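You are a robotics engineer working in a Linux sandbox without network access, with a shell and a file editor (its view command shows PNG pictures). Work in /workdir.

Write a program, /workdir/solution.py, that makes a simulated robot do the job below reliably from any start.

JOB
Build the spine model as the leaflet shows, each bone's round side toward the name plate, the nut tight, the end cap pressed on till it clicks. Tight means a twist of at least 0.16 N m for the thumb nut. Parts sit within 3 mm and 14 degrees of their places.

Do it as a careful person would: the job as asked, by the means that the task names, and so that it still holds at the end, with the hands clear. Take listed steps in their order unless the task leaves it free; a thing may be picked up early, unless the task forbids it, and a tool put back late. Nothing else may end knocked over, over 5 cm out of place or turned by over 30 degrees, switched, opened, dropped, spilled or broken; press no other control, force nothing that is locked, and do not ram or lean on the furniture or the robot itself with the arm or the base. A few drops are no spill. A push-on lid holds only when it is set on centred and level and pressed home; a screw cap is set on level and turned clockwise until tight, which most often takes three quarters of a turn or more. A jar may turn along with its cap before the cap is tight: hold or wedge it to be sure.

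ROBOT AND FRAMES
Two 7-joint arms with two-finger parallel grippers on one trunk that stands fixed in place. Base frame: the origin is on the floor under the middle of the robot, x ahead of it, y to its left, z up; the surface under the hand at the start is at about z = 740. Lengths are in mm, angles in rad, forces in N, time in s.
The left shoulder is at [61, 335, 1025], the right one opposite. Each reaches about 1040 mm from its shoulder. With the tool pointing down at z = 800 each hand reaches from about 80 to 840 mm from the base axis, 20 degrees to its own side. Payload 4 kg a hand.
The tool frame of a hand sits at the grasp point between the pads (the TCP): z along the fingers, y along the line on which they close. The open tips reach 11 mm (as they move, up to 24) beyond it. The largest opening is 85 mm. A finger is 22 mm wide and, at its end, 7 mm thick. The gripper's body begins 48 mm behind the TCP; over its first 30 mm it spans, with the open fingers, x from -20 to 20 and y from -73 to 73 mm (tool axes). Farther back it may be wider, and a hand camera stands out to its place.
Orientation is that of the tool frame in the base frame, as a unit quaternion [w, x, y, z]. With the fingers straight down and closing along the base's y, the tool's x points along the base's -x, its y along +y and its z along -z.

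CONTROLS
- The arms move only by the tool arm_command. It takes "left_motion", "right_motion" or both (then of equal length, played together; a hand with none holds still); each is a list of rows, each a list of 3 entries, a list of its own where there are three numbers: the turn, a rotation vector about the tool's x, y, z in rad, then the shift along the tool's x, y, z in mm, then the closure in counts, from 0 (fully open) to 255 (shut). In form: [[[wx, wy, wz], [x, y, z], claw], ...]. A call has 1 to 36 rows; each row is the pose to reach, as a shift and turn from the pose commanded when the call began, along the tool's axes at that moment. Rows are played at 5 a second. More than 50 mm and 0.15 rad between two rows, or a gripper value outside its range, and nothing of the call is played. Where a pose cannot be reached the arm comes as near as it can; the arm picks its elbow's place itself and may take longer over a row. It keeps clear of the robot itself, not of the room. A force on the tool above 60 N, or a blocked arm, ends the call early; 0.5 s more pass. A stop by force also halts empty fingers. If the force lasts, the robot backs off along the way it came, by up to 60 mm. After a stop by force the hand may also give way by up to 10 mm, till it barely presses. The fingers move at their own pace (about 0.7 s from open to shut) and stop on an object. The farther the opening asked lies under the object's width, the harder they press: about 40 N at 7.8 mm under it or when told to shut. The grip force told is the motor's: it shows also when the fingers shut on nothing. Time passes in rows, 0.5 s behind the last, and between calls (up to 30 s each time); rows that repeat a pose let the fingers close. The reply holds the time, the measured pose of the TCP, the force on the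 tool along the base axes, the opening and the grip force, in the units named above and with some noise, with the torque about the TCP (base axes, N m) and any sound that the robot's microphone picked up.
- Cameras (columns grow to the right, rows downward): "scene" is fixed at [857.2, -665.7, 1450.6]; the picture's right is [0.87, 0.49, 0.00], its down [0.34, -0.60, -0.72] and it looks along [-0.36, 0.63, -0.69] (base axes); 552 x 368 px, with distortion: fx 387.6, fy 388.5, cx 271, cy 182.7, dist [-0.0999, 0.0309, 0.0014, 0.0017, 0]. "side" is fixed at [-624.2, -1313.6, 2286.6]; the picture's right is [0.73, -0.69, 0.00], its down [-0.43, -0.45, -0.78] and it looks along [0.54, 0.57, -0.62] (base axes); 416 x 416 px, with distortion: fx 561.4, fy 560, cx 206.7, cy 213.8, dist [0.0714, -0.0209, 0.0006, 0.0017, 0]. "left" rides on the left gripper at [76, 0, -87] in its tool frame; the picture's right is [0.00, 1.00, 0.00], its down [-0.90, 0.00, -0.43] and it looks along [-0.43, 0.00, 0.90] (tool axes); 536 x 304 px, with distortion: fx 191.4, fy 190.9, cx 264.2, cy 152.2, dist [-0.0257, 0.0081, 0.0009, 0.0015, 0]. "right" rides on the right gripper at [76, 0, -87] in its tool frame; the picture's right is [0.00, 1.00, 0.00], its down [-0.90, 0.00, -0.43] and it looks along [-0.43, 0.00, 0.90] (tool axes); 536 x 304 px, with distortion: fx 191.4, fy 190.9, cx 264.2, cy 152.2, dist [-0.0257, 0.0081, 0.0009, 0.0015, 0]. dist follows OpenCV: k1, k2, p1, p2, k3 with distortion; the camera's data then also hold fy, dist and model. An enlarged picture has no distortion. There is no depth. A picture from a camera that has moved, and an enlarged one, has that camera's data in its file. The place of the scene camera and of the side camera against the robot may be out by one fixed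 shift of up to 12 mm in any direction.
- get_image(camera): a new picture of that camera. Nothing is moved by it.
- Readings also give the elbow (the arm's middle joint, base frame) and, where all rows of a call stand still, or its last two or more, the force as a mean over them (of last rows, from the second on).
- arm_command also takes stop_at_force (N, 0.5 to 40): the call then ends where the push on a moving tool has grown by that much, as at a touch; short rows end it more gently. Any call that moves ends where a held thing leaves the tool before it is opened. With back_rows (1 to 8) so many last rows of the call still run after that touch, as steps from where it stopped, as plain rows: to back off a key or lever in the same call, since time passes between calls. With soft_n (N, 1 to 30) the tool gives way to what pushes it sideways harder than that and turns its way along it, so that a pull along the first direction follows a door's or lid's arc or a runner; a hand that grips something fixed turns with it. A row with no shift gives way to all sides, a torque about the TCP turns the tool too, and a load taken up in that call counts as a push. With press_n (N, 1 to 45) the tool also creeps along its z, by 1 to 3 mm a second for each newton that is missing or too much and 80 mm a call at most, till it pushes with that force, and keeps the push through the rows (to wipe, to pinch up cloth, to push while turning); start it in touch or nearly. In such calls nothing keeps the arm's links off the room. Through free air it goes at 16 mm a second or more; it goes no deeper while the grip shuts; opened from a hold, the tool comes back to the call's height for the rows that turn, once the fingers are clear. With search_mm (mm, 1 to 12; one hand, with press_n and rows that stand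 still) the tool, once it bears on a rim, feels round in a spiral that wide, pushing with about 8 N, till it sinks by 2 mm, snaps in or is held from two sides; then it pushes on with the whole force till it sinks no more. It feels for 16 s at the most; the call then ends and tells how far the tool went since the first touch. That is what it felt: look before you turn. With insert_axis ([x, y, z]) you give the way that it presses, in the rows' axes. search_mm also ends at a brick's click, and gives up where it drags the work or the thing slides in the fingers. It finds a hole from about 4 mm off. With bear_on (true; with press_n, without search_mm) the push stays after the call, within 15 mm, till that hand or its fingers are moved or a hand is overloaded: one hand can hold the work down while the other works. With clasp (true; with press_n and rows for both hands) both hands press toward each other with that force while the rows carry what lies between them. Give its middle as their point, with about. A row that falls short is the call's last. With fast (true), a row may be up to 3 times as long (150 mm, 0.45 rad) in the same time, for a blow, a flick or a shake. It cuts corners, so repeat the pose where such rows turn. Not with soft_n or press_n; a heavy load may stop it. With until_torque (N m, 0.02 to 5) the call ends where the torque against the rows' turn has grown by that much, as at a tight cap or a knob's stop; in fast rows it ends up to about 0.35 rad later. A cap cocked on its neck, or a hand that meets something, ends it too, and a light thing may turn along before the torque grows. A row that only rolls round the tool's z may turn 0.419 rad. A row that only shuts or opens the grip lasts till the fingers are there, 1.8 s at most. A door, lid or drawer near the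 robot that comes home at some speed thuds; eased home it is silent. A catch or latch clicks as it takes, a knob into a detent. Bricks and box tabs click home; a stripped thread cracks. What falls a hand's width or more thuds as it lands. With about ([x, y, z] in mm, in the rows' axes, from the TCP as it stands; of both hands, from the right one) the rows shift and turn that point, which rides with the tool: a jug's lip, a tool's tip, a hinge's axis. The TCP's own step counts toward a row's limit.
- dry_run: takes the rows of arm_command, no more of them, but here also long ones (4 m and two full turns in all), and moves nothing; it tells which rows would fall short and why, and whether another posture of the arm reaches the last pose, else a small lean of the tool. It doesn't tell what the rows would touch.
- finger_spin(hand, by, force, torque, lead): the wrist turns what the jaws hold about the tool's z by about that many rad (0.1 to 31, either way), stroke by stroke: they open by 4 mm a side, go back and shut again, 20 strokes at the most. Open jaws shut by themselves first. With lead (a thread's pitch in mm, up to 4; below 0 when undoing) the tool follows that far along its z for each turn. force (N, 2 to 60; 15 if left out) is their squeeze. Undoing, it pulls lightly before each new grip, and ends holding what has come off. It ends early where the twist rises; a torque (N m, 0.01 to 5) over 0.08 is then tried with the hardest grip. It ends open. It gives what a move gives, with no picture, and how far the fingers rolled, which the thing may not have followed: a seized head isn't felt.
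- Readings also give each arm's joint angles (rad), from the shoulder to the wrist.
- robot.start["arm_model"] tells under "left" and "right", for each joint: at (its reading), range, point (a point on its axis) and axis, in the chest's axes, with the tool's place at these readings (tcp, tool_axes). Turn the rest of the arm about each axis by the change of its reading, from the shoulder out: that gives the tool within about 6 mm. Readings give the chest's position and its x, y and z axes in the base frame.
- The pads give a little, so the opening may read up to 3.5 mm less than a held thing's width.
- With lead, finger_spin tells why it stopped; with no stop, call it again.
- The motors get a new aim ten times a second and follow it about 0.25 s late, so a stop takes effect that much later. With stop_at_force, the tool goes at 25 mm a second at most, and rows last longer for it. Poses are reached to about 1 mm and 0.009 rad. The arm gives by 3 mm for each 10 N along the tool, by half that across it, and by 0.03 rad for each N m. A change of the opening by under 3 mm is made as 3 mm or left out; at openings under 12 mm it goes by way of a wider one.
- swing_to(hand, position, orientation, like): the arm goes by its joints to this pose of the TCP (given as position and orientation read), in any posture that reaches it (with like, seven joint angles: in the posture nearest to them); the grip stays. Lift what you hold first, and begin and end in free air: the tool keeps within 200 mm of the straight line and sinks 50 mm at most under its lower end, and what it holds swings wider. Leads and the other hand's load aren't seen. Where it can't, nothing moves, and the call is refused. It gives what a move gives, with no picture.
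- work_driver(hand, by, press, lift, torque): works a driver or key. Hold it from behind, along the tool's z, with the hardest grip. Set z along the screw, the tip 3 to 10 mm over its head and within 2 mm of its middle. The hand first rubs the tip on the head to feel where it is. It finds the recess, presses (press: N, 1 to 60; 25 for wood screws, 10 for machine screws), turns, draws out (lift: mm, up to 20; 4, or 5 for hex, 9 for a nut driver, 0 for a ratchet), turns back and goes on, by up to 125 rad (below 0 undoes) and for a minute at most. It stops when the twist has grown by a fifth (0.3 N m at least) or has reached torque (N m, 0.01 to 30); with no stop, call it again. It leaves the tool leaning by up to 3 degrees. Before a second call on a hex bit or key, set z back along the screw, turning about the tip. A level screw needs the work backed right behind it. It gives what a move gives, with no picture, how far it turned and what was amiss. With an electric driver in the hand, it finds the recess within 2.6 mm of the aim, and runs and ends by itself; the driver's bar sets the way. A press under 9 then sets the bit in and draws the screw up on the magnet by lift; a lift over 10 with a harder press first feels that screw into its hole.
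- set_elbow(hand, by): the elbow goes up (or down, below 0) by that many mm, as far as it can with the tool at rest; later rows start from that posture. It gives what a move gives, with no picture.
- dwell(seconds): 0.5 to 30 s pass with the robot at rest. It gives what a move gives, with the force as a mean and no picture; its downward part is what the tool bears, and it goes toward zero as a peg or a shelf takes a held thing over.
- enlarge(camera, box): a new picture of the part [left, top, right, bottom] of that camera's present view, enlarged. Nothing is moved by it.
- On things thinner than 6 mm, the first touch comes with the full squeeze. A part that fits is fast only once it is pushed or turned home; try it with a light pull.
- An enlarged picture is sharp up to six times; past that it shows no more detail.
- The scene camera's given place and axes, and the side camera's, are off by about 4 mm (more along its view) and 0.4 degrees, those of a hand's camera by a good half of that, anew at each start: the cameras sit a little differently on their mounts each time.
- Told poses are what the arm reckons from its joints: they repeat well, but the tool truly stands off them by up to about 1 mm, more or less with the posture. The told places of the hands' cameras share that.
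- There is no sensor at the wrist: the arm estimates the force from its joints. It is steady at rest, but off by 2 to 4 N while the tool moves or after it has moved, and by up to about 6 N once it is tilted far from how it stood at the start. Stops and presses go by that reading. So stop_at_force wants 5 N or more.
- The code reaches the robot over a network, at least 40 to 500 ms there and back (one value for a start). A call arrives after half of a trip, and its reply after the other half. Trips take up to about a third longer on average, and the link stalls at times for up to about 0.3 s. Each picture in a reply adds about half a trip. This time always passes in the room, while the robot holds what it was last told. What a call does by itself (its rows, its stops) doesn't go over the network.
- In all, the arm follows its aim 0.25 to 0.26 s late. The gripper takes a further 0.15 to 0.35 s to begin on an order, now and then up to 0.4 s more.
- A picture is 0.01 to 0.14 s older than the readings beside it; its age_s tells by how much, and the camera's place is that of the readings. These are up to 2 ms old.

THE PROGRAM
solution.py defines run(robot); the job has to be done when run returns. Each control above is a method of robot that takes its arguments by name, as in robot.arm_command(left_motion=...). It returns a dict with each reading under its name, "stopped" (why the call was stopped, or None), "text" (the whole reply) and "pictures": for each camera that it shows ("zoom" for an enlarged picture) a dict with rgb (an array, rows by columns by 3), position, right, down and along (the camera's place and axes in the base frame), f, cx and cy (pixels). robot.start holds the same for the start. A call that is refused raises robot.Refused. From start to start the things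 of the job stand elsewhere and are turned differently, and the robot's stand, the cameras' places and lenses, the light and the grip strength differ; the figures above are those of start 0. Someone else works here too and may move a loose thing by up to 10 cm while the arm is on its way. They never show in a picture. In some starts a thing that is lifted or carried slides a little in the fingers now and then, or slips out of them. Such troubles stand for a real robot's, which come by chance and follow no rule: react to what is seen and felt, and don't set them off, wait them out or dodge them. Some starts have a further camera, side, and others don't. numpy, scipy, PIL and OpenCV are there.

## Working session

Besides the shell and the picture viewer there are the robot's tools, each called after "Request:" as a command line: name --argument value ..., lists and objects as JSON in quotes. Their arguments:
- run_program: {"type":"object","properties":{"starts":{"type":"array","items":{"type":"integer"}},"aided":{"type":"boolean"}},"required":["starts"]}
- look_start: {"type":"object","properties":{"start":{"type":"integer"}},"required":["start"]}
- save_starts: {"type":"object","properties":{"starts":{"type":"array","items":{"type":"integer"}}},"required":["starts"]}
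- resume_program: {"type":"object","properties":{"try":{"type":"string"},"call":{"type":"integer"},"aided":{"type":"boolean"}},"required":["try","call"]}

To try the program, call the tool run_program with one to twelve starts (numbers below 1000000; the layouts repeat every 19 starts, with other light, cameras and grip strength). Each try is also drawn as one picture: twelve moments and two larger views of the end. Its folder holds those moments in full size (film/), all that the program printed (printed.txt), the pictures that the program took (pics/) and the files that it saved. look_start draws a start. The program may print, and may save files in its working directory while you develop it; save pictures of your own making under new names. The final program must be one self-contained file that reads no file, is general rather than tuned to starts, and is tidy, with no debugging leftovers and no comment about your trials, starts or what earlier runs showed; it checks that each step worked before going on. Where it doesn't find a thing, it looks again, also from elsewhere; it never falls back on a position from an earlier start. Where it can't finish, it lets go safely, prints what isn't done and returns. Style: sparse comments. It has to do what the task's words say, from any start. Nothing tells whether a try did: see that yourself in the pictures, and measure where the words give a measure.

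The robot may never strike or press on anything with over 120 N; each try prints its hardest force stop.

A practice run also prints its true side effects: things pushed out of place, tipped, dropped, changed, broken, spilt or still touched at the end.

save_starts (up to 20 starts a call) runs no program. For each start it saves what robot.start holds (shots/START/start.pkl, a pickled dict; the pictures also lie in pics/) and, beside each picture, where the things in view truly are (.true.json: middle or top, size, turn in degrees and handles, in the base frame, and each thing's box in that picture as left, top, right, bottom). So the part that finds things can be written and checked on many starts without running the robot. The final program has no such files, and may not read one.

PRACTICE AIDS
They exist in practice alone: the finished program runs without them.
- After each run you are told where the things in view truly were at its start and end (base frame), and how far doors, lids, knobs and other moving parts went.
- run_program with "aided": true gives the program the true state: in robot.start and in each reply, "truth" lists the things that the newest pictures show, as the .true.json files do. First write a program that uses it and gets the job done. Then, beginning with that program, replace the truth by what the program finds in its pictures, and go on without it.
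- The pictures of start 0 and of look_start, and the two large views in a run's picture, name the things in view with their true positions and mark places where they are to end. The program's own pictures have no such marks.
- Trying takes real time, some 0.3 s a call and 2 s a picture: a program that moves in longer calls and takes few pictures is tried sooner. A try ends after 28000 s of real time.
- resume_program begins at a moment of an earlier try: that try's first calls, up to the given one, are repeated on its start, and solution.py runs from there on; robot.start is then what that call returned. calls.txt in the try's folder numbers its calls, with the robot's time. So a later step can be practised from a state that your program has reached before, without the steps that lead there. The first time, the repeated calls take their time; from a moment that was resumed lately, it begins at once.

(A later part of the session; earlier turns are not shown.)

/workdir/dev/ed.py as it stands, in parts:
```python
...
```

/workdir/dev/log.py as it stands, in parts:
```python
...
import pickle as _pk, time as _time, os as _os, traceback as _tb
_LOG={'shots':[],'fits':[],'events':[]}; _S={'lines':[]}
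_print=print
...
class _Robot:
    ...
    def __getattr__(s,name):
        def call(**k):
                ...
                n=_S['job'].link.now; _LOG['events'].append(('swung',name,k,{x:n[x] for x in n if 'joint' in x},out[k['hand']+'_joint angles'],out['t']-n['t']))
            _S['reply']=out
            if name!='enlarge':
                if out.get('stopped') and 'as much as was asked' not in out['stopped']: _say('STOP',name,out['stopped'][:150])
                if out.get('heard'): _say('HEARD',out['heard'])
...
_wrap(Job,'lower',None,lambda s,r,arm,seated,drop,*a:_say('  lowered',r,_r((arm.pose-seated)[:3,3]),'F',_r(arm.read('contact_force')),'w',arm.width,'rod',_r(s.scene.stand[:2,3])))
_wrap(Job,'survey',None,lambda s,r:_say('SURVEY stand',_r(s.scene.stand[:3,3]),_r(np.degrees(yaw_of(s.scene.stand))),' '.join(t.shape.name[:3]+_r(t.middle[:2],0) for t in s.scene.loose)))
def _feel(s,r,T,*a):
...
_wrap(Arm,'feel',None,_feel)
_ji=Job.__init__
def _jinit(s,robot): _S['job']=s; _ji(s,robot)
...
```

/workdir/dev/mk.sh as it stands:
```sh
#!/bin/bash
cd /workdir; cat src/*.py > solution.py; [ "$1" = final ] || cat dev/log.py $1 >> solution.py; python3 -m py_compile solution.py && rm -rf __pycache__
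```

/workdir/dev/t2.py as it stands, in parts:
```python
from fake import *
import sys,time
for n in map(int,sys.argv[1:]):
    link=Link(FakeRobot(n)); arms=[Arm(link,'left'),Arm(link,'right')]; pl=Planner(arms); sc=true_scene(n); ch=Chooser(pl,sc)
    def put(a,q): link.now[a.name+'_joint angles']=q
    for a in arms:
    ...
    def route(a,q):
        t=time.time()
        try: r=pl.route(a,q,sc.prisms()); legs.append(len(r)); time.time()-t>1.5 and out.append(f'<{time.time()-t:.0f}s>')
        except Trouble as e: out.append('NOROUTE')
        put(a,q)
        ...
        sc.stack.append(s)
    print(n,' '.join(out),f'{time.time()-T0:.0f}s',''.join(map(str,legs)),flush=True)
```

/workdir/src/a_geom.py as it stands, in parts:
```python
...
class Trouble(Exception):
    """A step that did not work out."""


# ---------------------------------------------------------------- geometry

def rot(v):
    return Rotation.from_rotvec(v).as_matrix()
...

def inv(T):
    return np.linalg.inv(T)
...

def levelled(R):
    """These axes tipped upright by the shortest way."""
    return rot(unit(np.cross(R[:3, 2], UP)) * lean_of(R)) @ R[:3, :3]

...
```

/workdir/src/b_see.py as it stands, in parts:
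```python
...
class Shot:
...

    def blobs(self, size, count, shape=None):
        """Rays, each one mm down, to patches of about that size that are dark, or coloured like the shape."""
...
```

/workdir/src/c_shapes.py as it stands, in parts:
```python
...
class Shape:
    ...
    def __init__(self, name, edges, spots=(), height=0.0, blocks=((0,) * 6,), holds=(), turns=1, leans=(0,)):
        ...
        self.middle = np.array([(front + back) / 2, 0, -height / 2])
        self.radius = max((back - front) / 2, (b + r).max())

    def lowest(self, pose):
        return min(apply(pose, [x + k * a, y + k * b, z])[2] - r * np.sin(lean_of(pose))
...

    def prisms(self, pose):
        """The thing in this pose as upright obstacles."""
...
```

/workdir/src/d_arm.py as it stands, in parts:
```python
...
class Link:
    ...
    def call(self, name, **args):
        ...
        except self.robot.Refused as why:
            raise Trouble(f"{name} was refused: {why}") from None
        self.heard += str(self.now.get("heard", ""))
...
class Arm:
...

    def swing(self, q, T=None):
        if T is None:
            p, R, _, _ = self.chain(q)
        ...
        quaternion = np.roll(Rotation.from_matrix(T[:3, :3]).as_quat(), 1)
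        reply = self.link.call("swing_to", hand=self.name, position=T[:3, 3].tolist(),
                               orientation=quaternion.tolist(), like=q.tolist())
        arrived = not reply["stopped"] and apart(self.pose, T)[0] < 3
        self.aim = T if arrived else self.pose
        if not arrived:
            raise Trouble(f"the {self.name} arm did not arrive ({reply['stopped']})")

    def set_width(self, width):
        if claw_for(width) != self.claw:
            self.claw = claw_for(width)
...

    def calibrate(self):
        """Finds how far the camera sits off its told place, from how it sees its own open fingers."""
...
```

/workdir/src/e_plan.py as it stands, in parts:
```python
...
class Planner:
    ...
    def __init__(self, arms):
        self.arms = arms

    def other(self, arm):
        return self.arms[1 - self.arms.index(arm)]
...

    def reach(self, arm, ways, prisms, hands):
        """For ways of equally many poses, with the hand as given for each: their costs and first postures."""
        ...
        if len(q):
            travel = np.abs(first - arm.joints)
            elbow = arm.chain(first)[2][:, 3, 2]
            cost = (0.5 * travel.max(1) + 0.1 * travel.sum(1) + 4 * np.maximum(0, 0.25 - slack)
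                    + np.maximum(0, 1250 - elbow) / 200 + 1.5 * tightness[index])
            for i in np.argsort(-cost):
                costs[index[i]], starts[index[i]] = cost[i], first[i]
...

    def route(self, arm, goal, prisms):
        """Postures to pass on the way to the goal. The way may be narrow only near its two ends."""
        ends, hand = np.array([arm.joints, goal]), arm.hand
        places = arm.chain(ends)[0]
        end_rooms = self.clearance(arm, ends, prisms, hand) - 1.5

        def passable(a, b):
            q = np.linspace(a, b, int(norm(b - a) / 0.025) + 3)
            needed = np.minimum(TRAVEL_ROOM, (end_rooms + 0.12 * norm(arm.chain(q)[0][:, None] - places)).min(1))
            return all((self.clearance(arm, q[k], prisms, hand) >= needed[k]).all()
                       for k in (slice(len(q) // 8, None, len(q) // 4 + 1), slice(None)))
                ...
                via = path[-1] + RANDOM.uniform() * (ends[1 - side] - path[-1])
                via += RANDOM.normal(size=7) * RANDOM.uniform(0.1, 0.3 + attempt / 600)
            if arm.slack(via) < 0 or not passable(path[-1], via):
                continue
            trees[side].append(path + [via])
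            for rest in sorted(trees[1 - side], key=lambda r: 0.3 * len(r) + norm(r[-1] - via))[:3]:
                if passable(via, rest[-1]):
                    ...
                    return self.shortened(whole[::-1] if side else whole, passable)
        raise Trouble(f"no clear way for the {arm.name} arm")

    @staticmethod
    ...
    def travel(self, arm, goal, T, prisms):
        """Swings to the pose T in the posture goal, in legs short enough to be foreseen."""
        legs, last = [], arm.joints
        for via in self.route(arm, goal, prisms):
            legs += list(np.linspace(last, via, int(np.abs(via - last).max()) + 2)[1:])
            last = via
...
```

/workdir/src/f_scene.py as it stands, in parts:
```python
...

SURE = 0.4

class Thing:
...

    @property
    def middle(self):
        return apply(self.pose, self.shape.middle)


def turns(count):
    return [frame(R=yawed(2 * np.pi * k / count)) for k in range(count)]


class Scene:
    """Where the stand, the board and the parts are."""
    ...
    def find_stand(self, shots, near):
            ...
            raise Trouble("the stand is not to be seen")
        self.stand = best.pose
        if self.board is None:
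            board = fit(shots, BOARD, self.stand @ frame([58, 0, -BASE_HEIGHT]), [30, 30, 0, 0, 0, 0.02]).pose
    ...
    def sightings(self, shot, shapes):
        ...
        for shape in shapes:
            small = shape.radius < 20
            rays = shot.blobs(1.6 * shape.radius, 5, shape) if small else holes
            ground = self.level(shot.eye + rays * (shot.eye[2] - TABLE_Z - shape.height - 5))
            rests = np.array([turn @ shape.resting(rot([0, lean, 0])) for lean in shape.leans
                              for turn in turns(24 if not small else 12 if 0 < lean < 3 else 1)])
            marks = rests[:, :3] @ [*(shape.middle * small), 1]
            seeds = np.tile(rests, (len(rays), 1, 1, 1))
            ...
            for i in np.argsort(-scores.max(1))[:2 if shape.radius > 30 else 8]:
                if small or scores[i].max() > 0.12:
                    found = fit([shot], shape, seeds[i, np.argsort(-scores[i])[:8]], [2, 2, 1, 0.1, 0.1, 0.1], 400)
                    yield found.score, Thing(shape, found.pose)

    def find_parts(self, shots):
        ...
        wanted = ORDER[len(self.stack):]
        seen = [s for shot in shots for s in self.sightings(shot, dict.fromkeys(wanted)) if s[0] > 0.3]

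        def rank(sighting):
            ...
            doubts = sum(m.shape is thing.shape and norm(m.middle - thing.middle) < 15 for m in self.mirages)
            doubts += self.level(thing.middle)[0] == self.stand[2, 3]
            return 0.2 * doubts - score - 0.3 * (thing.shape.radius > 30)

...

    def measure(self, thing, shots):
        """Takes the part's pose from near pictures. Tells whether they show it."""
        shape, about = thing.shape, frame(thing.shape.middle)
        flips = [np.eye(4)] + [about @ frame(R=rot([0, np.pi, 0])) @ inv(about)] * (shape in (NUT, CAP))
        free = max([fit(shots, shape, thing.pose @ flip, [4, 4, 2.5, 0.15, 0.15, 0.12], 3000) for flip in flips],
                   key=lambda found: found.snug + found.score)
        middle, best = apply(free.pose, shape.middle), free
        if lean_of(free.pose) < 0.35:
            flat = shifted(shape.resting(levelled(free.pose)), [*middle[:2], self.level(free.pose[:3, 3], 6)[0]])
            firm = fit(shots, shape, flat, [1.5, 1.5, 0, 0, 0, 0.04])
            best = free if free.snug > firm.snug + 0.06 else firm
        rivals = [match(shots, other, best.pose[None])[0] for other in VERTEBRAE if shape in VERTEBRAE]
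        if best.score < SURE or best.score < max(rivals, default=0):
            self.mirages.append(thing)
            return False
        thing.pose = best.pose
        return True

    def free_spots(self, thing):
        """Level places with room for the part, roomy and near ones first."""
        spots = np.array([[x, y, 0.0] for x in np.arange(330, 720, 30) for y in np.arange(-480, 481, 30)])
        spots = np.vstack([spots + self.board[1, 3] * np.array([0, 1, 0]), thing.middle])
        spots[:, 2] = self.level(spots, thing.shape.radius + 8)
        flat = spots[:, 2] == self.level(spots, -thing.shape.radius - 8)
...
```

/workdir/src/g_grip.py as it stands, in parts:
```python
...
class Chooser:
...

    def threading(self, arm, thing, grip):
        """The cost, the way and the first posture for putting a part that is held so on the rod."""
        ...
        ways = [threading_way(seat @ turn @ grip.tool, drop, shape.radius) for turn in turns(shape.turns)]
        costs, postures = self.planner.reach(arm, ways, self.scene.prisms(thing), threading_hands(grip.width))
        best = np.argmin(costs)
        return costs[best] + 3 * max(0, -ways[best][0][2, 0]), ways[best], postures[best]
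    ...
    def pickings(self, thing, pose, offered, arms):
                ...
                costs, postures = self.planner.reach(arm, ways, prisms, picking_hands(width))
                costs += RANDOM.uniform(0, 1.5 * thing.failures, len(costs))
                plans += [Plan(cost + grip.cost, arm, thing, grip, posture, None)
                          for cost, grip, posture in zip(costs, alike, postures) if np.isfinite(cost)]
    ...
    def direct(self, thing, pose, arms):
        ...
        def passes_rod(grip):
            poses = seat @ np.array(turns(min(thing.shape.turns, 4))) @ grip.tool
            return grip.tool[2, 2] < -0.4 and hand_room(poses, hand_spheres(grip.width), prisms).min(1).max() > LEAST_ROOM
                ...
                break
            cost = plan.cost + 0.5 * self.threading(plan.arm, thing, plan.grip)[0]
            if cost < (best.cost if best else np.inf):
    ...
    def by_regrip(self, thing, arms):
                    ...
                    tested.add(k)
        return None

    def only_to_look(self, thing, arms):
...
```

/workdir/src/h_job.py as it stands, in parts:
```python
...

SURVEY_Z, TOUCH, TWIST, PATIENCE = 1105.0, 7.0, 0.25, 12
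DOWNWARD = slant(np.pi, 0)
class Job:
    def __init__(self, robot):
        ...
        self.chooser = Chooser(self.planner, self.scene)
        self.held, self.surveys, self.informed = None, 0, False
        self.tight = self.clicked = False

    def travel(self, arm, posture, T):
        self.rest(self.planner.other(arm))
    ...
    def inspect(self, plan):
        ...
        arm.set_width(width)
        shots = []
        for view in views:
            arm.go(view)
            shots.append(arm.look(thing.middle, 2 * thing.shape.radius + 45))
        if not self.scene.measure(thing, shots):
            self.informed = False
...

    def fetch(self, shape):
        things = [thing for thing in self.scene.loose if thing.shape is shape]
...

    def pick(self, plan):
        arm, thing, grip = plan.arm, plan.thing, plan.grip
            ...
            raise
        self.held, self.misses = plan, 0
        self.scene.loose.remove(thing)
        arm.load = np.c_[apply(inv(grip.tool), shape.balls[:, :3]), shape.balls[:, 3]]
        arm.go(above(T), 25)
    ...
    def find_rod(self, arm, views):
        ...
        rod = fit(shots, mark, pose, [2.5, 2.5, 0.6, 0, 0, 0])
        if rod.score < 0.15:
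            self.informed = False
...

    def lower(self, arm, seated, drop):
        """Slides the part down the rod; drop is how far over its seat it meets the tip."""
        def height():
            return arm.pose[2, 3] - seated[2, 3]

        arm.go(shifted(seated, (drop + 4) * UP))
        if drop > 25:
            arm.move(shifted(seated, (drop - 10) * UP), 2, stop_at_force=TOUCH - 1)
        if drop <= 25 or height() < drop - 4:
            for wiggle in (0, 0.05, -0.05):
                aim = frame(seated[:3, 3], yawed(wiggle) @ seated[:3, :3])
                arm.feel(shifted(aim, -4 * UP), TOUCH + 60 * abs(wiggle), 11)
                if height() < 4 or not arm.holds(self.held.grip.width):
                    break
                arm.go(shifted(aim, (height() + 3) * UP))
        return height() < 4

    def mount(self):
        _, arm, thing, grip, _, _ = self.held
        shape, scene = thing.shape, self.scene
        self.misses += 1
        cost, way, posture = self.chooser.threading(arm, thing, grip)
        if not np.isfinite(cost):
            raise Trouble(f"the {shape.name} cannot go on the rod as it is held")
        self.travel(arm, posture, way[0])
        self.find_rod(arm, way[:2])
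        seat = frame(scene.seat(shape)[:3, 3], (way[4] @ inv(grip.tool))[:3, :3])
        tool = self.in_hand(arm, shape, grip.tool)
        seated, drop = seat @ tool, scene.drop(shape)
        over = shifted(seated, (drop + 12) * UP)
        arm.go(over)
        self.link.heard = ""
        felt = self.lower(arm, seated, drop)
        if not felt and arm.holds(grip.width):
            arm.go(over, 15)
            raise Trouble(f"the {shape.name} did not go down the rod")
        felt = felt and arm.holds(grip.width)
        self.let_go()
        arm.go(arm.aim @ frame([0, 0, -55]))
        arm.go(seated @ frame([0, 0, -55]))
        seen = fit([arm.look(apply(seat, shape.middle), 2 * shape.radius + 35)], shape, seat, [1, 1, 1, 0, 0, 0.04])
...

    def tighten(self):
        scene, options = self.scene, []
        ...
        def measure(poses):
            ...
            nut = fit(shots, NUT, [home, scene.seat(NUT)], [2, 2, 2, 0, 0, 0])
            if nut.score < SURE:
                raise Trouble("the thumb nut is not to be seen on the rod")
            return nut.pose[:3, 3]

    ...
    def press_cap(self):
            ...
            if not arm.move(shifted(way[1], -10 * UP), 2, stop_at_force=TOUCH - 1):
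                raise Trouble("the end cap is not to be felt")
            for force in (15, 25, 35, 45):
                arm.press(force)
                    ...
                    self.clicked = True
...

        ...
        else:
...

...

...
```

View /workdir/pics/v.png

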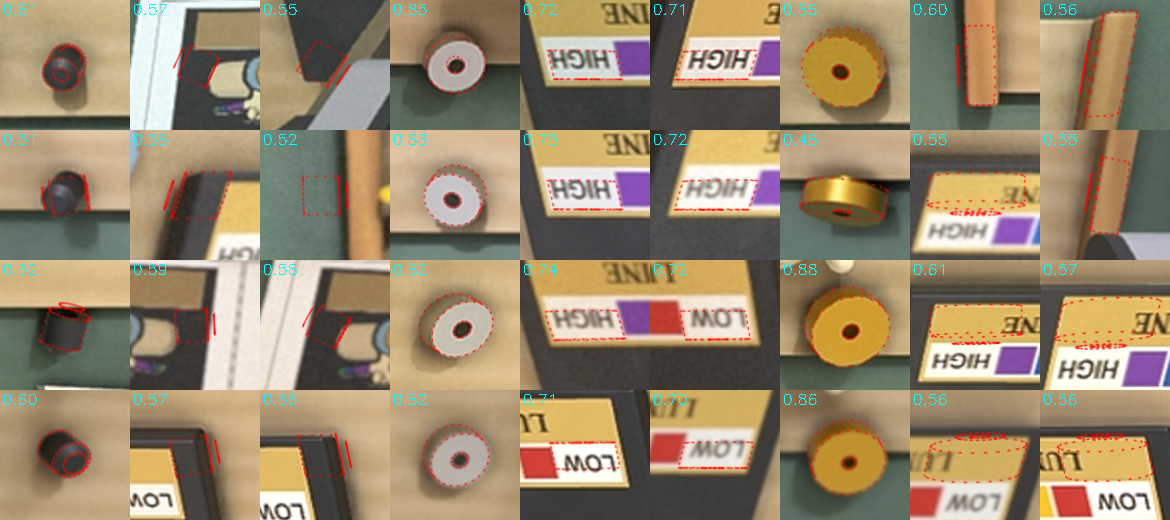

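```bash
cd /workdir && cat > /tmp/e.py <<'E'
from ed import sub
sub('a','''    """A step that did not work out."""
''','''    """A step that did not work out."""


class Refusal(Trouble):
    """A call that the robot did not carry out."""
''')
sub('d','raise Trouble(f"{name} was refused: {why}") from None','raise Refusal(f"{name} was refused: {why}") from None')
sub('b','''    def blobs(self''','''    def alone(self, shape, pose):
        """How clearly a small part stands out from all that is round it, up to 1."""
        if not shape.small:
            return 1.0
        ring = apply(pose, shape.middle) + circle(shape.balls[0, 3] + 3) @ self.axes[:2]
        own, around = (self.sample(self.colours, points - self.eye)[0] for points in (apply(pose, shape.spots), ring))
        return np.mean(norm((around - np.median(own, 0)) / [0.5, 0.2, 0.25]) > 1) ** 2

    def blobs(self''')
sub('c','''        self.radius = max((back - front) / 2, (b + r).max())
''','''        self.radius = max((back - front) / 2, (b + r).max())
        self.small = self.radius < 20
''')
sub('c','''    def prisms(self, pose):''','''    def rests(self, lean):
        """Resting poses at this lean, turned all the way round."""
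        return turns(24 if not self.small else 12 if 0 < lean < 3 else 1) @ self.resting(rot([0, lean, 0]))

    def prisms(self, pose):''')
sub('f','''def turns(count):
    return [frame(R=yawed(2 * np.pi * k / count)) for k in range(count)]


''','')
sub('a','''def inv(T):''','''def turns(count):
    return np.array([frame(R=yawed(2 * np.pi * k / count)) for k in range(count)])


def inv(T):''')
sub('g','np.array(turns(min(thing.shape.turns, 4)))','turns(min(thing.shape.turns, 4))')
sub('f','''            small = shape.radius < 20
            rays = shot.blobs(1.6 * shape.radius, 5, shape) if small else holes''','''            rays = shot.blobs(1.6 * shape.radius, 5, shape) if shape.small else holes''')
sub('f','''            rests = np.array([turn @ shape.resting(rot([0, lean, 0])) for lean in shape.leans
                              for turn in turns(24 if not small else 12 if 0 < lean < 3 else 1)])
            marks = rests[:, :3] @ [*(shape.middle * small), 1]''','''            rests = np.vstack([shape.rests(lean) for lean in shape.leans])
            marks = rests[:, :3] @ [*(shape.middle * shape.small), 1]''')
sub('f','if small or scores[i]','if shape.small or scores[i]')
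sub('f','yield found.score, Thing(shape, found.pose)','yield found.score * shot.alone(shape, found.pose), Thing(shape, found.pose)')
sub('f','''if s[0] > 0.3]
''','''if s[0] > 0.25]
        fixtures = self.floors()[2:]
''')
sub('f','''            doubts += self.level(thing.middle)[0] == self.stand[2, 3]
            return 0.2 * doubts''','''            doubts += gaps(thing.middle - 100 * UP, 4, fixtures) < 0
            return 0.3 * doubts''')
sub('f','''        self.stand = best.pose
''','''        self.stand = fit(near, STAND, best.pose, [3, 3, 0, 0, 0, 0.03], 500).pose
''')
s=open('src/f_scene.py').read(); a=s.index('    def measure('); b=s.index('    def free_spots')
s=s[:a]+'''    def measure(self, thing, shots):
        """Takes the part's pose from near pictures. Tells whether they show it."""
        shape, seeds = thing.shape, [thing.pose]
        for rests in map(shape.rests, shape.leans if shape.small else ()):
            rests[:, :3, 3] = thing.middle - rests[:, :3, :3] @ shape.middle
            seeds.append(rests)
        best = max((fit(shots, shape, poses, [4, 4, 2.5, 0.15, 0.15, 0.12], 3000) for poses in seeds),
                   key=lambda found: found.snug + found.score)
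        middle = apply(best.pose, shape.middle)
        low, high = (self.level(middle, reach)[0] for reach in (-shape.radius, shape.radius))
        ground = self.level(best.pose[:3, 3], 6)[0]
        if lean_of(best.pose) < 0.35 and shape.lowest(best.pose) < ground + 8:
            flat = shifted(shape.resting(levelled(best.pose)), [*middle[:2], ground])
            firm = fit(shots, shape, flat, [1.5, 1.5, 0, 0, 0, 0.04])
            if firm.snug > best.snug - 0.06 or lean_of(best.pose) < (0.12 if low == high else 0.06):
                best = firm
        rivals = [match(shots, other, best.pose[None])[0] for other in VERTEBRAE if shape in VERTEBRAE]
        if best.score * max(shot.alone(shape, best.pose) for shot in shots) < SURE or best.score < max(rivals, default=0):
            return False
        thing.pose = shifted(best.pose, max(0, low - shape.lowest(best.pose)) * UP)
        return True

'''+s[b:]
open('src/f_scene.py','w').write(s.replace('SURE = 0.4','SURE = 0.35'))
sub('e','''        self.arms = arms
''','''        self.arms = arms
        self.whim = 0.0  # chance added to the costs, so that a step that failed is done in another way
''')
sub('e','''1.5 * tightness[index])''','''1.5 * tightness[index]
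                    + RANDOM.uniform(0, self.whim, len(q)))''')
sub('g','''                costs += RANDOM.uniform(0, 1.5 * thing.failures, len(costs))
''','')
sub('d','''    def swing(self, q, T=None):
        if T is None:''','''    def swing(self, q, T=None, halvings=3):
        """Goes to the posture q; with a load, the robot may take that only in shorter legs."""
        if T is None:''')
sub('d','''        reply = self.link.call("swing_to", hand=self.name, position=T[:3, 3].tolist(),
                               orientation=quaternion.tolist(), like=q.tolist())
''','''        try:
            reply = self.link.call("swing_to", hand=self.name, position=T[:3, 3].tolist(),
                                   orientation=quaternion.tolist(), like=q.tolist())
        except Refusal:
            if not halvings:
                raise
            self.swing((self.joints + q) / 2, None, halvings - 1)
            return self.swing(q, T, halvings - 1)
''')
E
export OMP_NUM_THREADS=1 OPENBLAS_NUM_THREADS=1; dev/py /tmp/e.py && (dev/py dev/t6.py 020_start0 020_start8 & dev/py dev/t6.py 020_start9 020_start18; wait)
```

```text
9 stand [ 0.8 -1. ] 0.2 sac 0.63/0.28 dis 0.91/0.45 red 0.72/0.29 yel 0.71/0.25 gre 0.56/0.34 blu 0.71/0.33 pur 0.68/0.18 ste 0.82/0.56 thu 0.88/0.48 end 0.46/0.35 18s
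18 stand [0.7 0.5] 0.0 sac 0.60/0.28 dis 0.90/0.39 red 0.63/0.26 yel 0.62/0.33 gre 0.78/0.32 blu 0.71/0.33 pur 0.70/0.18 ste 0.79/0.60 thu 0.86/0.46 end 0.60/0.35 16s
0 stand [1.1 0.6] 0.6 sac 0.59/0.26 dis 0.90/0.43 red 0.73/0.28 yel 0.66/0.27 gre 0.73/0.33 blu 0.73/0.33 pur 0.59/0.17 ste 0.70/0.54 thu 0.87/0.45 end 0.59/0.36 18s
8 stand [0.5 2.2] 0.4 sac 0.56/0.32 dis 0.89/0.22 red 0.70/0.28 yel 0.68/0.28 gre 0.75/0.34 blu 0.74/0.34 pur 0.68/0.17 ste 0.78/0.51 thu 0.51/0.43(469, 373, 772, 69) end 0.51/0.33 17s
```

```bash
cd /workdir && cat > /tmp/e.py <<'E'
from ed import sub
s=open('src/h_job.py').read()
def cut(s,a,b,new):
    i=s.index(a); j=s.index(b,i); return s[:i]+new+s[j:]
s=s.replace('''SURVEY_Z, TOUCH, TWIST, PATIENCE = 1105.0, 7.0, 0.25, 12''','''SURVEY_Z, TOUCH, TWIST, PATIENCE = 1105.0, 7.0, 0.25, 30''')
s=s.replace('''        self.held, self.surveys, self.informed = None, 0, False
        self.tight = self.clicked = False
''','''        self.held, self.surveys, self.misses = None, 0, 0
        self.knows_table, self.knows_rod = False, True
        self.tight = self.clicked = False
''').replace('self.informed','self.knows_table')
s=cut(s,'''        if not self.scene.measure(thing, shots):''','''    def pick(''','''        return self.scene.measure(thing, shots)

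    def fetch(self, shape):
        things = [thing for thing in self.scene.loose if thing.shape is shape]
        if not things:
            self.knows_table = self.knows_rod = False
            raise Trouble(f"the {shape.name} is not to be seen")
        thing, patience = min(things, key=lambda thing: thing.failures), 3
        try:
            plan = self.chooser.choose(things, self.arms, roughly=True)
            thing = plan.thing
            if not self.inspect(plan):
                patience = 1
                raise Trouble(f"the {shape.name} is not where it was seen")
            self.pick(self.chooser.choose([thing], self.arms))
        except Trouble:
            thing.failures += 1
            if thing.failures >= patience:
                self.scene.mirages.append(thing)
                self.knows_table = False
            raise

''')
s=s.replace('''        self.scene.loose.remove(thing)
''','''        self.scene.loose = [other for other in self.scene.loose if other is not thing]
''').replace('if rod.score < 0.15:','if rod.score < 0.22:')
s=cut(s,'''    def lower(''','''    def tighten(''','''    def lower(self, arm, seated, drop):
        """Slides the part down the rod; drop is how far over its seat it meets the tip."""
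        def height():
            return arm.pose[2, 3] - seated[2, 3]

        arm.move(shifted(seated, (drop + 4) * UP))
        if drop > 25:
            arm.move(shifted(seated, (drop - 10) * UP), 2, stop_at_force=TOUCH - 1)
            if height() > drop - 4:
                return False
        for wiggle in (0, 0, 0.05, -0.05):
            aim = frame(seated[:3, 3], yawed(wiggle) @ seated[:3, :3])
            if wiggle:
                arm.move(shifted(aim, (height() + 3) * UP))
            if self.holding:
                arm.feel(shifted(aim, -4 * UP), TOUCH + 60 * abs(wiggle), 11)
            if height() < 4 or not self.holding:
                break
        return height() < 4 and self.holding

    def withdraw(self, arm, over):
        """Draws the part up off the rod again. Tells whether it came free."""
        for _ in range(3):
            if self.holding and arm.pose[2, 3] < over[2, 3] - 6:
                arm.move(over, 8, stop_at_force=TOUCH + 2)
        return self.holding and arm.pose[2, 3] > over[2, 3] - 6

    def mount(self):
        _, arm, thing, grip, _, _ = self.held
        shape, scene = thing.shape, self.scene
        self.misses += 1
        cost, way, posture = self.chooser.threading(arm, thing, grip)
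        if not np.isfinite(cost):
            raise Trouble(f"the {shape.name} cannot go on the rod as it is held")
        self.travel(arm, posture, way[0])
        self.find_rod(arm, way[:2])
        seat = frame(scene.seat(shape)[:3, 3], (way[4] @ inv(grip.tool))[:3, :3])
        seated, drop = seat @ self.in_hand(arm, shape, grip.tool), scene.drop(shape)
        over = shifted(seated, (drop + 12) * UP)
        arm.go(over)
        self.link.heard = ""
        felt = self.lower(arm, seated, drop)
        if not felt and self.withdraw(arm, over):
            raise Trouble(f"the {shape.name} did not go down the rod")
        self.let_go()
        arm.move(arm.aim @ frame([0, 0, -55]))
        if not felt:
            self.knows_table = self.knows_rod = False
            raise Trouble(f"the {shape.name} was lost at the rod")
        seen = fit([arm.look(apply(seat, shape.middle), 2 * shape.radius + 35)], shape, seat, [1, 1, 1, 0, 0, 0.04])
        if seen.score < 0.25 or apart(seen.pose, seat)[0] > 3:
            self.knows_rod = False
            raise Trouble(f"the {shape.name} is not to be seen in its place")
        scene.stack.append(shape)

    def check_rod(self):
        """Looks whether the next part is on the rod after all, and takes it again if it hangs there."""
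        scene = self.scene
        shape = ORDER[len(scene.stack)]
        seat, drop = scene.seat(shape), scene.drop(shape)
        perches = [seat, shifted(seat, max(0, drop - THREAD_LENGTH) * UP), shifted(seat, drop * UP)]
        for perch in perches[:3 if drop > THREAD_LENGTH + 3 else 1]:
            ways = [[frame(perch[:3, 3], slant(k * np.pi / 6 + turn, 0.9)) @ frame([-15, 0, -100]) for turn in (0, 0.4)]
                    for k in range(12)]
            arm, way = self.enter([(arm, ways, 0) for arm in self.arms], OPEN)
            shots = self.views(arm, way, apply(perch, shape.middle), 2 * shape.radius + 55)
            seeds = perch @ turns(shape.turns if perch is seat else 36)
            seen = fit(shots, shape, seeds, [2, 2, 2.5, 0.02, 0.02, 0.05])
            self.knows_rod = True
            if seen.score > SURE and apart(seen.pose, seat)[0] < 4:
                return scene.stack.append(shape)
            if seen.score > SURE:
                self.knows_rod = False
                return self.pick(self.chooser.choose([Thing(shape, seen.pose)], self.arms))

''')
s=s.replace('''    def travel(self, arm, posture, T):''','''    @property
    def holding(self):
        return self.held is not None and self.held.arm.holds(self.held.grip.width)

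    def travel(self, arm, posture, T):''')
s=s.replace('self.views(arm, way, apply(perch','arm.looks(way, apply(perch')
s=cut(s,'''        shots = []
        for view in views:
            arm.go(view)
            shots.append(arm.look(thing.middle''','''    def fetch(''','''        return self.scene.measure(thing, arm.looks(views, thing.middle, 2 * thing.shape.radius + 45))

''')
s=cut(s,'''        shots = []
        for view in views:
            arm.go(view)
            shots.append(arm.look(pose[''','''        if rod.score''','''        rod = fit(arm.looks(views, pose[:3, 3] - 10 * UP, 70), mark, pose, [2.5, 2.5, 0.6, 0, 0, 0])
''')
s=s.replace('''            if nut.score < SURE:
''','''            if nut.score < SURE:
                self.doubt_top()
''').replace('''                raise Trouble("the end cap is not to be felt")''','''                self.doubt_top()
                raise Trouble("the end cap is not to be felt")''')
s=s.replace('''    def tighten(self):''','''    def doubt_top(self):
        self.scene.stack.pop()
        self.knows_table = self.knows_rod = False

    def tighten(self):''')
s=cut(s,'''    def step(''','''    def finish(''','''    def step(self):
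        stack = self.scene.stack
        if self.held and not self.holding:
            print(f"The {self.held.thing.shape.name} slipped out of the fingers.")
            self.knows_table = False
            self.knows_rod &= norm((self.held.arm.pose - self.scene.stand)[:2, 3]) > 60
            self.let_go()
        elif self.held and self.held.aside is None and self.knows_table and self.misses < 3:
            self.mount()
        elif self.held:
            self.lay_down()
        elif not self.knows_table:
            self.survey()
        elif not self.knows_rod:
            self.check_rod()
        elif NUT in stack and not self.tight:
            self.tighten()
        elif CAP in stack:
            self.press_cap()
        else:
            self.fetch(ORDER[len(stack)])

    def build(self):
        for arm in self.arms:
            arm.move(shifted(arm.pose, max(0, SURVEY_Z - arm.pose[2, 3]) * UP))
            arm.resting = arm.joints
        steps, reached = 0, 0
        while not self.clicked and steps < PATIENCE:
            steps += 1
            try:
                self.step()
            except Trouble as why:
                print(f"Trouble: {why}.")
                self.planner.whim = min(self.planner.whim + 0.7, 3)
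            if len(self.scene.stack) > reached:
                steps, reached, self.planner.whim = 0, len(self.scene.stack), 0

''')
s=s.replace('''        self.held, self.misses = plan, 0
''','''        self.held, self.misses = plan, 0
''')
s=s.replace('''            if seen.score > SURE:
                self.knows_rod = False
                return self.pick(self.chooser.choose([Thing(shape, seen.pose)], self.arms))
''','''            if seen.score > SURE:
                self.pick(self.chooser.choose([Thing(shape, seen.pose)], self.arms))
                break
''').replace('''            self.knows_rod = True
            if seen.score > SURE and apart(seen.pose, seat)[0] < 4:
                return scene.stack.append(shape)
''','''            if seen.score > SURE and apart(seen.pose, seat)[0] < 4:
                scene.stack.append(shape)
                break
''').replace('''                break

    def doubt_top''','''                break
        self.knows_rod = True

    def doubt_top''')
s=s.replace('''            for force in (15, 25, 35, 45):
                arm.press(force)
''','''            for force in (15, 25, 35, 45, None):
                if force:
                    arm.press(force)
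                else:
                    arm.move(shifted(arm.aim, -3 * UP), 1)
''')
open('src/h_job.py','w').write(s)
sub('d','''    def calibrate(self):''','''    def looks(self, poses, point, span):
        shots = []
        for pose in poses:
            self.go(pose)
            shots.append(self.look(point, span))
        return shots

    def calibrate(self):''')
sub('dev/log.py','''            _S['reply']=out
''','''            _S['reply']=out
            if name!='enlarge': _LOG['calls'].append((_S['n'],name,{a:(np.array([[*r[0],*r[1],r[2]] for r in b[-1:]],np.float32) if 'motion' in a else b) for a,b in k.items()},{a:b for a,b in out.items() if a not in('pictures','text','truth','arm_model')}))
''')
sub('dev/log.py',"_LOG={'shots'","_LOG={'calls':[],'shots'")
sub('dev/log.py',"_ji=Job.__init__",'''def _move(s,r,T,*a):
    if not r and s.aim is not T: _say('SHORT',_r((s.pose-T)[:3,3]),_r(rotvec(s.pose[:3,:3]@T[:3,:3].T),3),'F',_r(s.read('contact_force')),'q',_r(s.joints,2))
_wrap(Arm,'move',None,_move)
_wrap(Arm,'press',None,lambda s,r,f:_say('pressed',f,_r(s.pose[:3,3]),_r(s.read('contact_force'))))
_ji=Job.__init__''')
sub('dev/log.py',"_say('SURVEY stand'","_say('SURVEY #%d stand'%len(_LOG['shots'])")
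sub('dev/log.py',"t.shape.name[:3]+_r(t.middle[:2],0) for","t.shape.name[:3]+_r(t.middle[:2],0)+('L%d'%np.degrees(lean_of(t.pose)))*int(lean_of(t.pose)>.5) for")
sub('dev/t2.py',"legs.append(len(r));","legs.append(len(r)); len(a.load) and tilts.append(tilt(a,[a.joints]+r));")
sub('dev/t2.py',"legs=[]","legs=[];tilts=[]")
sub('dev/t2.py',"''.join(map(str,legs)),","tilts,")
sub('dev/t2.py',"import sys,time\n","""import sys,time
def tilt(a,r):
    R=a.chain(np.vstack([np.linspace(u,v,20) for u,v in zip(r,r[1:])]))[1]; return int(np.degrees(np.arccos((R@R[0,2])[:,2].min())))
""")
E
export OMP_NUM_THREADS=1 OPENBLAS_NUM_THREADS=1; dev/py /tmp/e.py && sed -n '/def press_cap/,/def step/p' src/h_job.py; (dev/py dev/t2.py 0 2 4 & dev/py dev/t2.py 1 3 9; wait)
```

```text
    def press_cap(self):
        top = self.scene.seat(CAP)[:3, 3]
        leans = np.repeat([0, 0.1, 0.2, 0.3], 12)
        poses = [frame(top, slant(k * np.pi / 6, lean)) @ frame([0, 0, -tip_reach(0)]) for k, lean in enumerate(leans)]
        ways = [[shifted(T, 20 * UP), shifted(T, 6 * UP)] for T in poses]
        arm, way = self.enter([(arm, ways, 15 * leans) for arm in self.arms], 0)
        try:
            if not arm.move(shifted(way[1], -10 * UP), 2, stop_at_force=TOUCH - 1):
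                self.doubt_top()
                raise Trouble("the end cap is not to be felt")
            for force in (15, 25, 35, 45, None):
                if force:
                    arm.press(force)
                else:
                    arm.move(shifted(arm.aim, -3 * UP), 1)
                if "snap" in self.link.heard or "click" in self.link.heard:
                    self.clicked = True
                    return
            raise Trouble("the end cap did not click")
        finally:
            arm.aim = arm.pose
            arm.go(way[0])

    def step(self):
1 sacR45 disR52 redL15* redL52 disL52 yelR52 disR52 greL52 disL30 bluR30 disR30 purL15 disR30 steL30 thuL30 endL45 8s [22, 0, 9, 5, 22, 15, 14, 26, 33, 10, 79, 50, 1, 0, 1]
0 sacR45 disR52 redL15* redR52 disR52 yelR52 disR52 greL52 disL30 bluL30 disR30 purL15 disL30 steL45 thuL30 endL15 9s [1, 36, 23, 6, 15, 12, 4, 16, 8, 2, 5, 1, 1, 22, 0]
3 sacR45 disR52 redR52 disR52 yelR15* yelR52 disR52 greL52 disR30 bluL30 disR30 purL15* purL15 disR30 steR30 thuR30 endR30 9s [1, 21, 0, 34, 20, 12, 34, 0, 45, 0, 7, 19, 12, 1, 8]
2 sacR45 disR52 redL15* redL52 disL52 yelR15* yelR52 [v57,56] disR52 greL52 disR30 bluL30 disR30 purL15 disL15 steL15 thuL45 endL30 9s [5, 1, 13, 51, 18, 0, 26, 24, 56, 0, 13, 16, 0, 0, 0]
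9 sacR45 disR52 redR52 disR52 yelR30* yelR52 disR52 greR30 disR30 bluL30 disR30 purL15 disR30 steR15 thuR15 endR105* endL38 8s [4, 25, 13, 26, 16, 57, 16, 14, 12, 7, 3, 15, 6, 0, 90]
4 sacR15* sacR45 disR52 redL52 disL52 yelR52 disR52 greL15* greL30 disL30 bluL30 disR30 purL30 disR15 steR15 thuR30 endR30 9s [2, 4, 11, 7, 11, 26, 53, 22, 17, 23, 23, 10, 13, 1, 25]
```

```bash
cd /workdir && cat > /tmp/e.py <<'E'
from ed import sub
sub('a','''def levelled(R):
    """These axes tipped upright by the shortest way."""
    return rot(unit(np.cross(R[:3, 2], UP)) * lean_of(R)) @ R[:3, :3]''','''def levelled(R, up=UP):
    """These axes tipped by the shortest way till their direction up points up."""
    up = R[:3, :3] @ up
    return rot(unit(np.cross(up, UP)) * np.arccos(np.clip(up[2], -1, 1))) @ R[:3, :3]''')
sub('e','def reach(self, arm, ways, prisms, hands):','def reach(self, arm, ways, prisms, hands, start=None):')
sub('e','travel = np.abs(first - arm.joints)','travel = np.abs(first - (arm.joints if start is None else start))')
sub('g','def threading(self, arm, thing, grip):','def threading(self, arm, thing, grip, start=None):')
sub('g','threading_hands(grip.width))\n        best','threading_hands(grip.width), start)\n        best')
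sub('g','self.threading(plan.arm, thing, plan.grip)[0]','self.threading(plan.arm, thing, plan.grip, plan.posture)[0]')
sub('e','''    def route(self, arm, goal, prisms):
        """Postures to pass on the way to the goal. The way may be narrow only near its two ends."""''','''    def route(self, arm, goal, prisms, level):
        """Postures to pass on the way to the goal, if need be with the load kept level.

        The way may be narrow only near its two ends.
        """''')
sub('e','''        places = arm.chain(ends)[0]
''','''        places, (first, last), _, _ = arm.chain(ends)
        up = first[2]
        if level and last[2] @ up < 0.97:
            return None
''')
sub('e','''            needed = np.minimum(TRAVEL_ROOM, (end_rooms + 0.12 * norm(arm.chain(q)[0][:, None] - places)).min(1))
''','''            p, R, _, _ = arm.chain(q)
            if level and (R[:, 2] @ up).min() < 0.95:
                return False
            needed = np.minimum(TRAVEL_ROOM, (end_rooms + 0.12 * norm(p[:, None] - places)).min(1))
''')
sub('e','''0.3 + attempt / 600)
''','''0.3 + attempt / 600)
                if level:
                    p, R, _, _ = arm.chain(via)
                    via = arm.solve(frame(p[0], levelled(R[0], up)), via[None], 6)[0][0]
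''')
sub('e','''        raise Trouble(f"no clear way for the {arm.name} arm")
''','''        return None
''')
sub('e','''        legs, last = [], arm.joints
        for via in self.route(arm, goal, prisms):
''','''        route = (len(arm.load) and self.route(arm, goal, prisms, True)) or self.route(arm, goal, prisms, False)
        if not route:
            raise Trouble(f"there is no clear way for the {arm.name} arm")
        legs, last = [], arm.joints
        for via in route:
''')
sub('dev/t2.py',"r=pl.route(a,q,sc.prisms());","r=(len(a.load) and pl.route(a,q,sc.prisms(),True)) or pl.route(a,q,sc.prisms(),False);")
sub('dev/t2.py',"except Trouble as e: out.append('NOROUTE')","except TypeError as e: out.append('NOROUTE')")
sub('dev/t2.py',"tilts,","tilts,''.join(map(str,legs)),")
E
export OMP_NUM_THREADS=1 OPENBLAS_NUM_THREADS=1; dev/py /tmp/e.py && (dev/py dev/t2.py 0 2 4 & dev/py dev/t2.py 1 3 9; wait)
```

```text
0 sacR45 disR52 redL15* redR52 disR52 yelR52 disR52 greL52 disR30 bluR30 disR30 purL15 disL15 steL30 thuL15 endL15 9s [1, 15, 9, 6, 11, 14, 9, 1, 8, 22, 5, 14, 1, 0, 3] 121321113113323113111212211122122222
1 sacR45 disR52 redL15* redL52 disL52 yelR52 disR52 greL52 disL30 bluR30 disR30 purL15 <2s> disR30 steL30 thuL30 endL45 11s [12, 0, 14, 5, 16, 9, 18, 26, 17, 10, 79, 16, 0, 0, 1] 13111123112232321311123212111133122222
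2 sacR45 disR52 redL15* redL52 disL52 <2s> yelR15* yelR52 [v57,56] disR52 greL52 disR30 bluL30 disR30 purL15 disL15 steL15 thuL45 endL30 12s [5, 1, 15, 9, 7, 1, 31, 0, 6, 9, 13, 3, 0, 0, 0] 111111231411142211221111311211132222222
3 sacR45 disR52 redL52 disL52 yelR15* yelR52 disR52 greL30 disR30 bluL30 <2s> disR30 purL15* purL15 disR15 steR30 thuR30 endR30 11s [3, 1, 15, 15, 10, 2, 12, 0, 47, 0, 7, 14, 1, 2, 3] 1211122121121221121111121111131113222222
9 sacR45 disR52 redR52 disR52 yelR30* yelR52 disR52 greR30 <3s> disR30 bluL30 disL30 purL15 disR30 steR45 thuR45 endL105* endL38 12s [4, 16, 9, 9, 3, 0, 41, 13, 12, 11, 0, 7, 8, 3, 89] 11122232213213232211342211122121124
4 sacR15* sacR45 disR52 redL52 disL52 yelR52 disR52 greL15* greL30 <2s> disR30 bluL30 <2s> disR30 purL30 disR15 steR15 thuR30 endR30 14s [2, 13, 12, 3, 7, 16, 61, 4, 49, 15, 17, 73, 9, 4, 5] 1211221312213122112113212112212113222222
```

```bash
cd /workdir && dev/mk.sh
```

```text
(no output)
```

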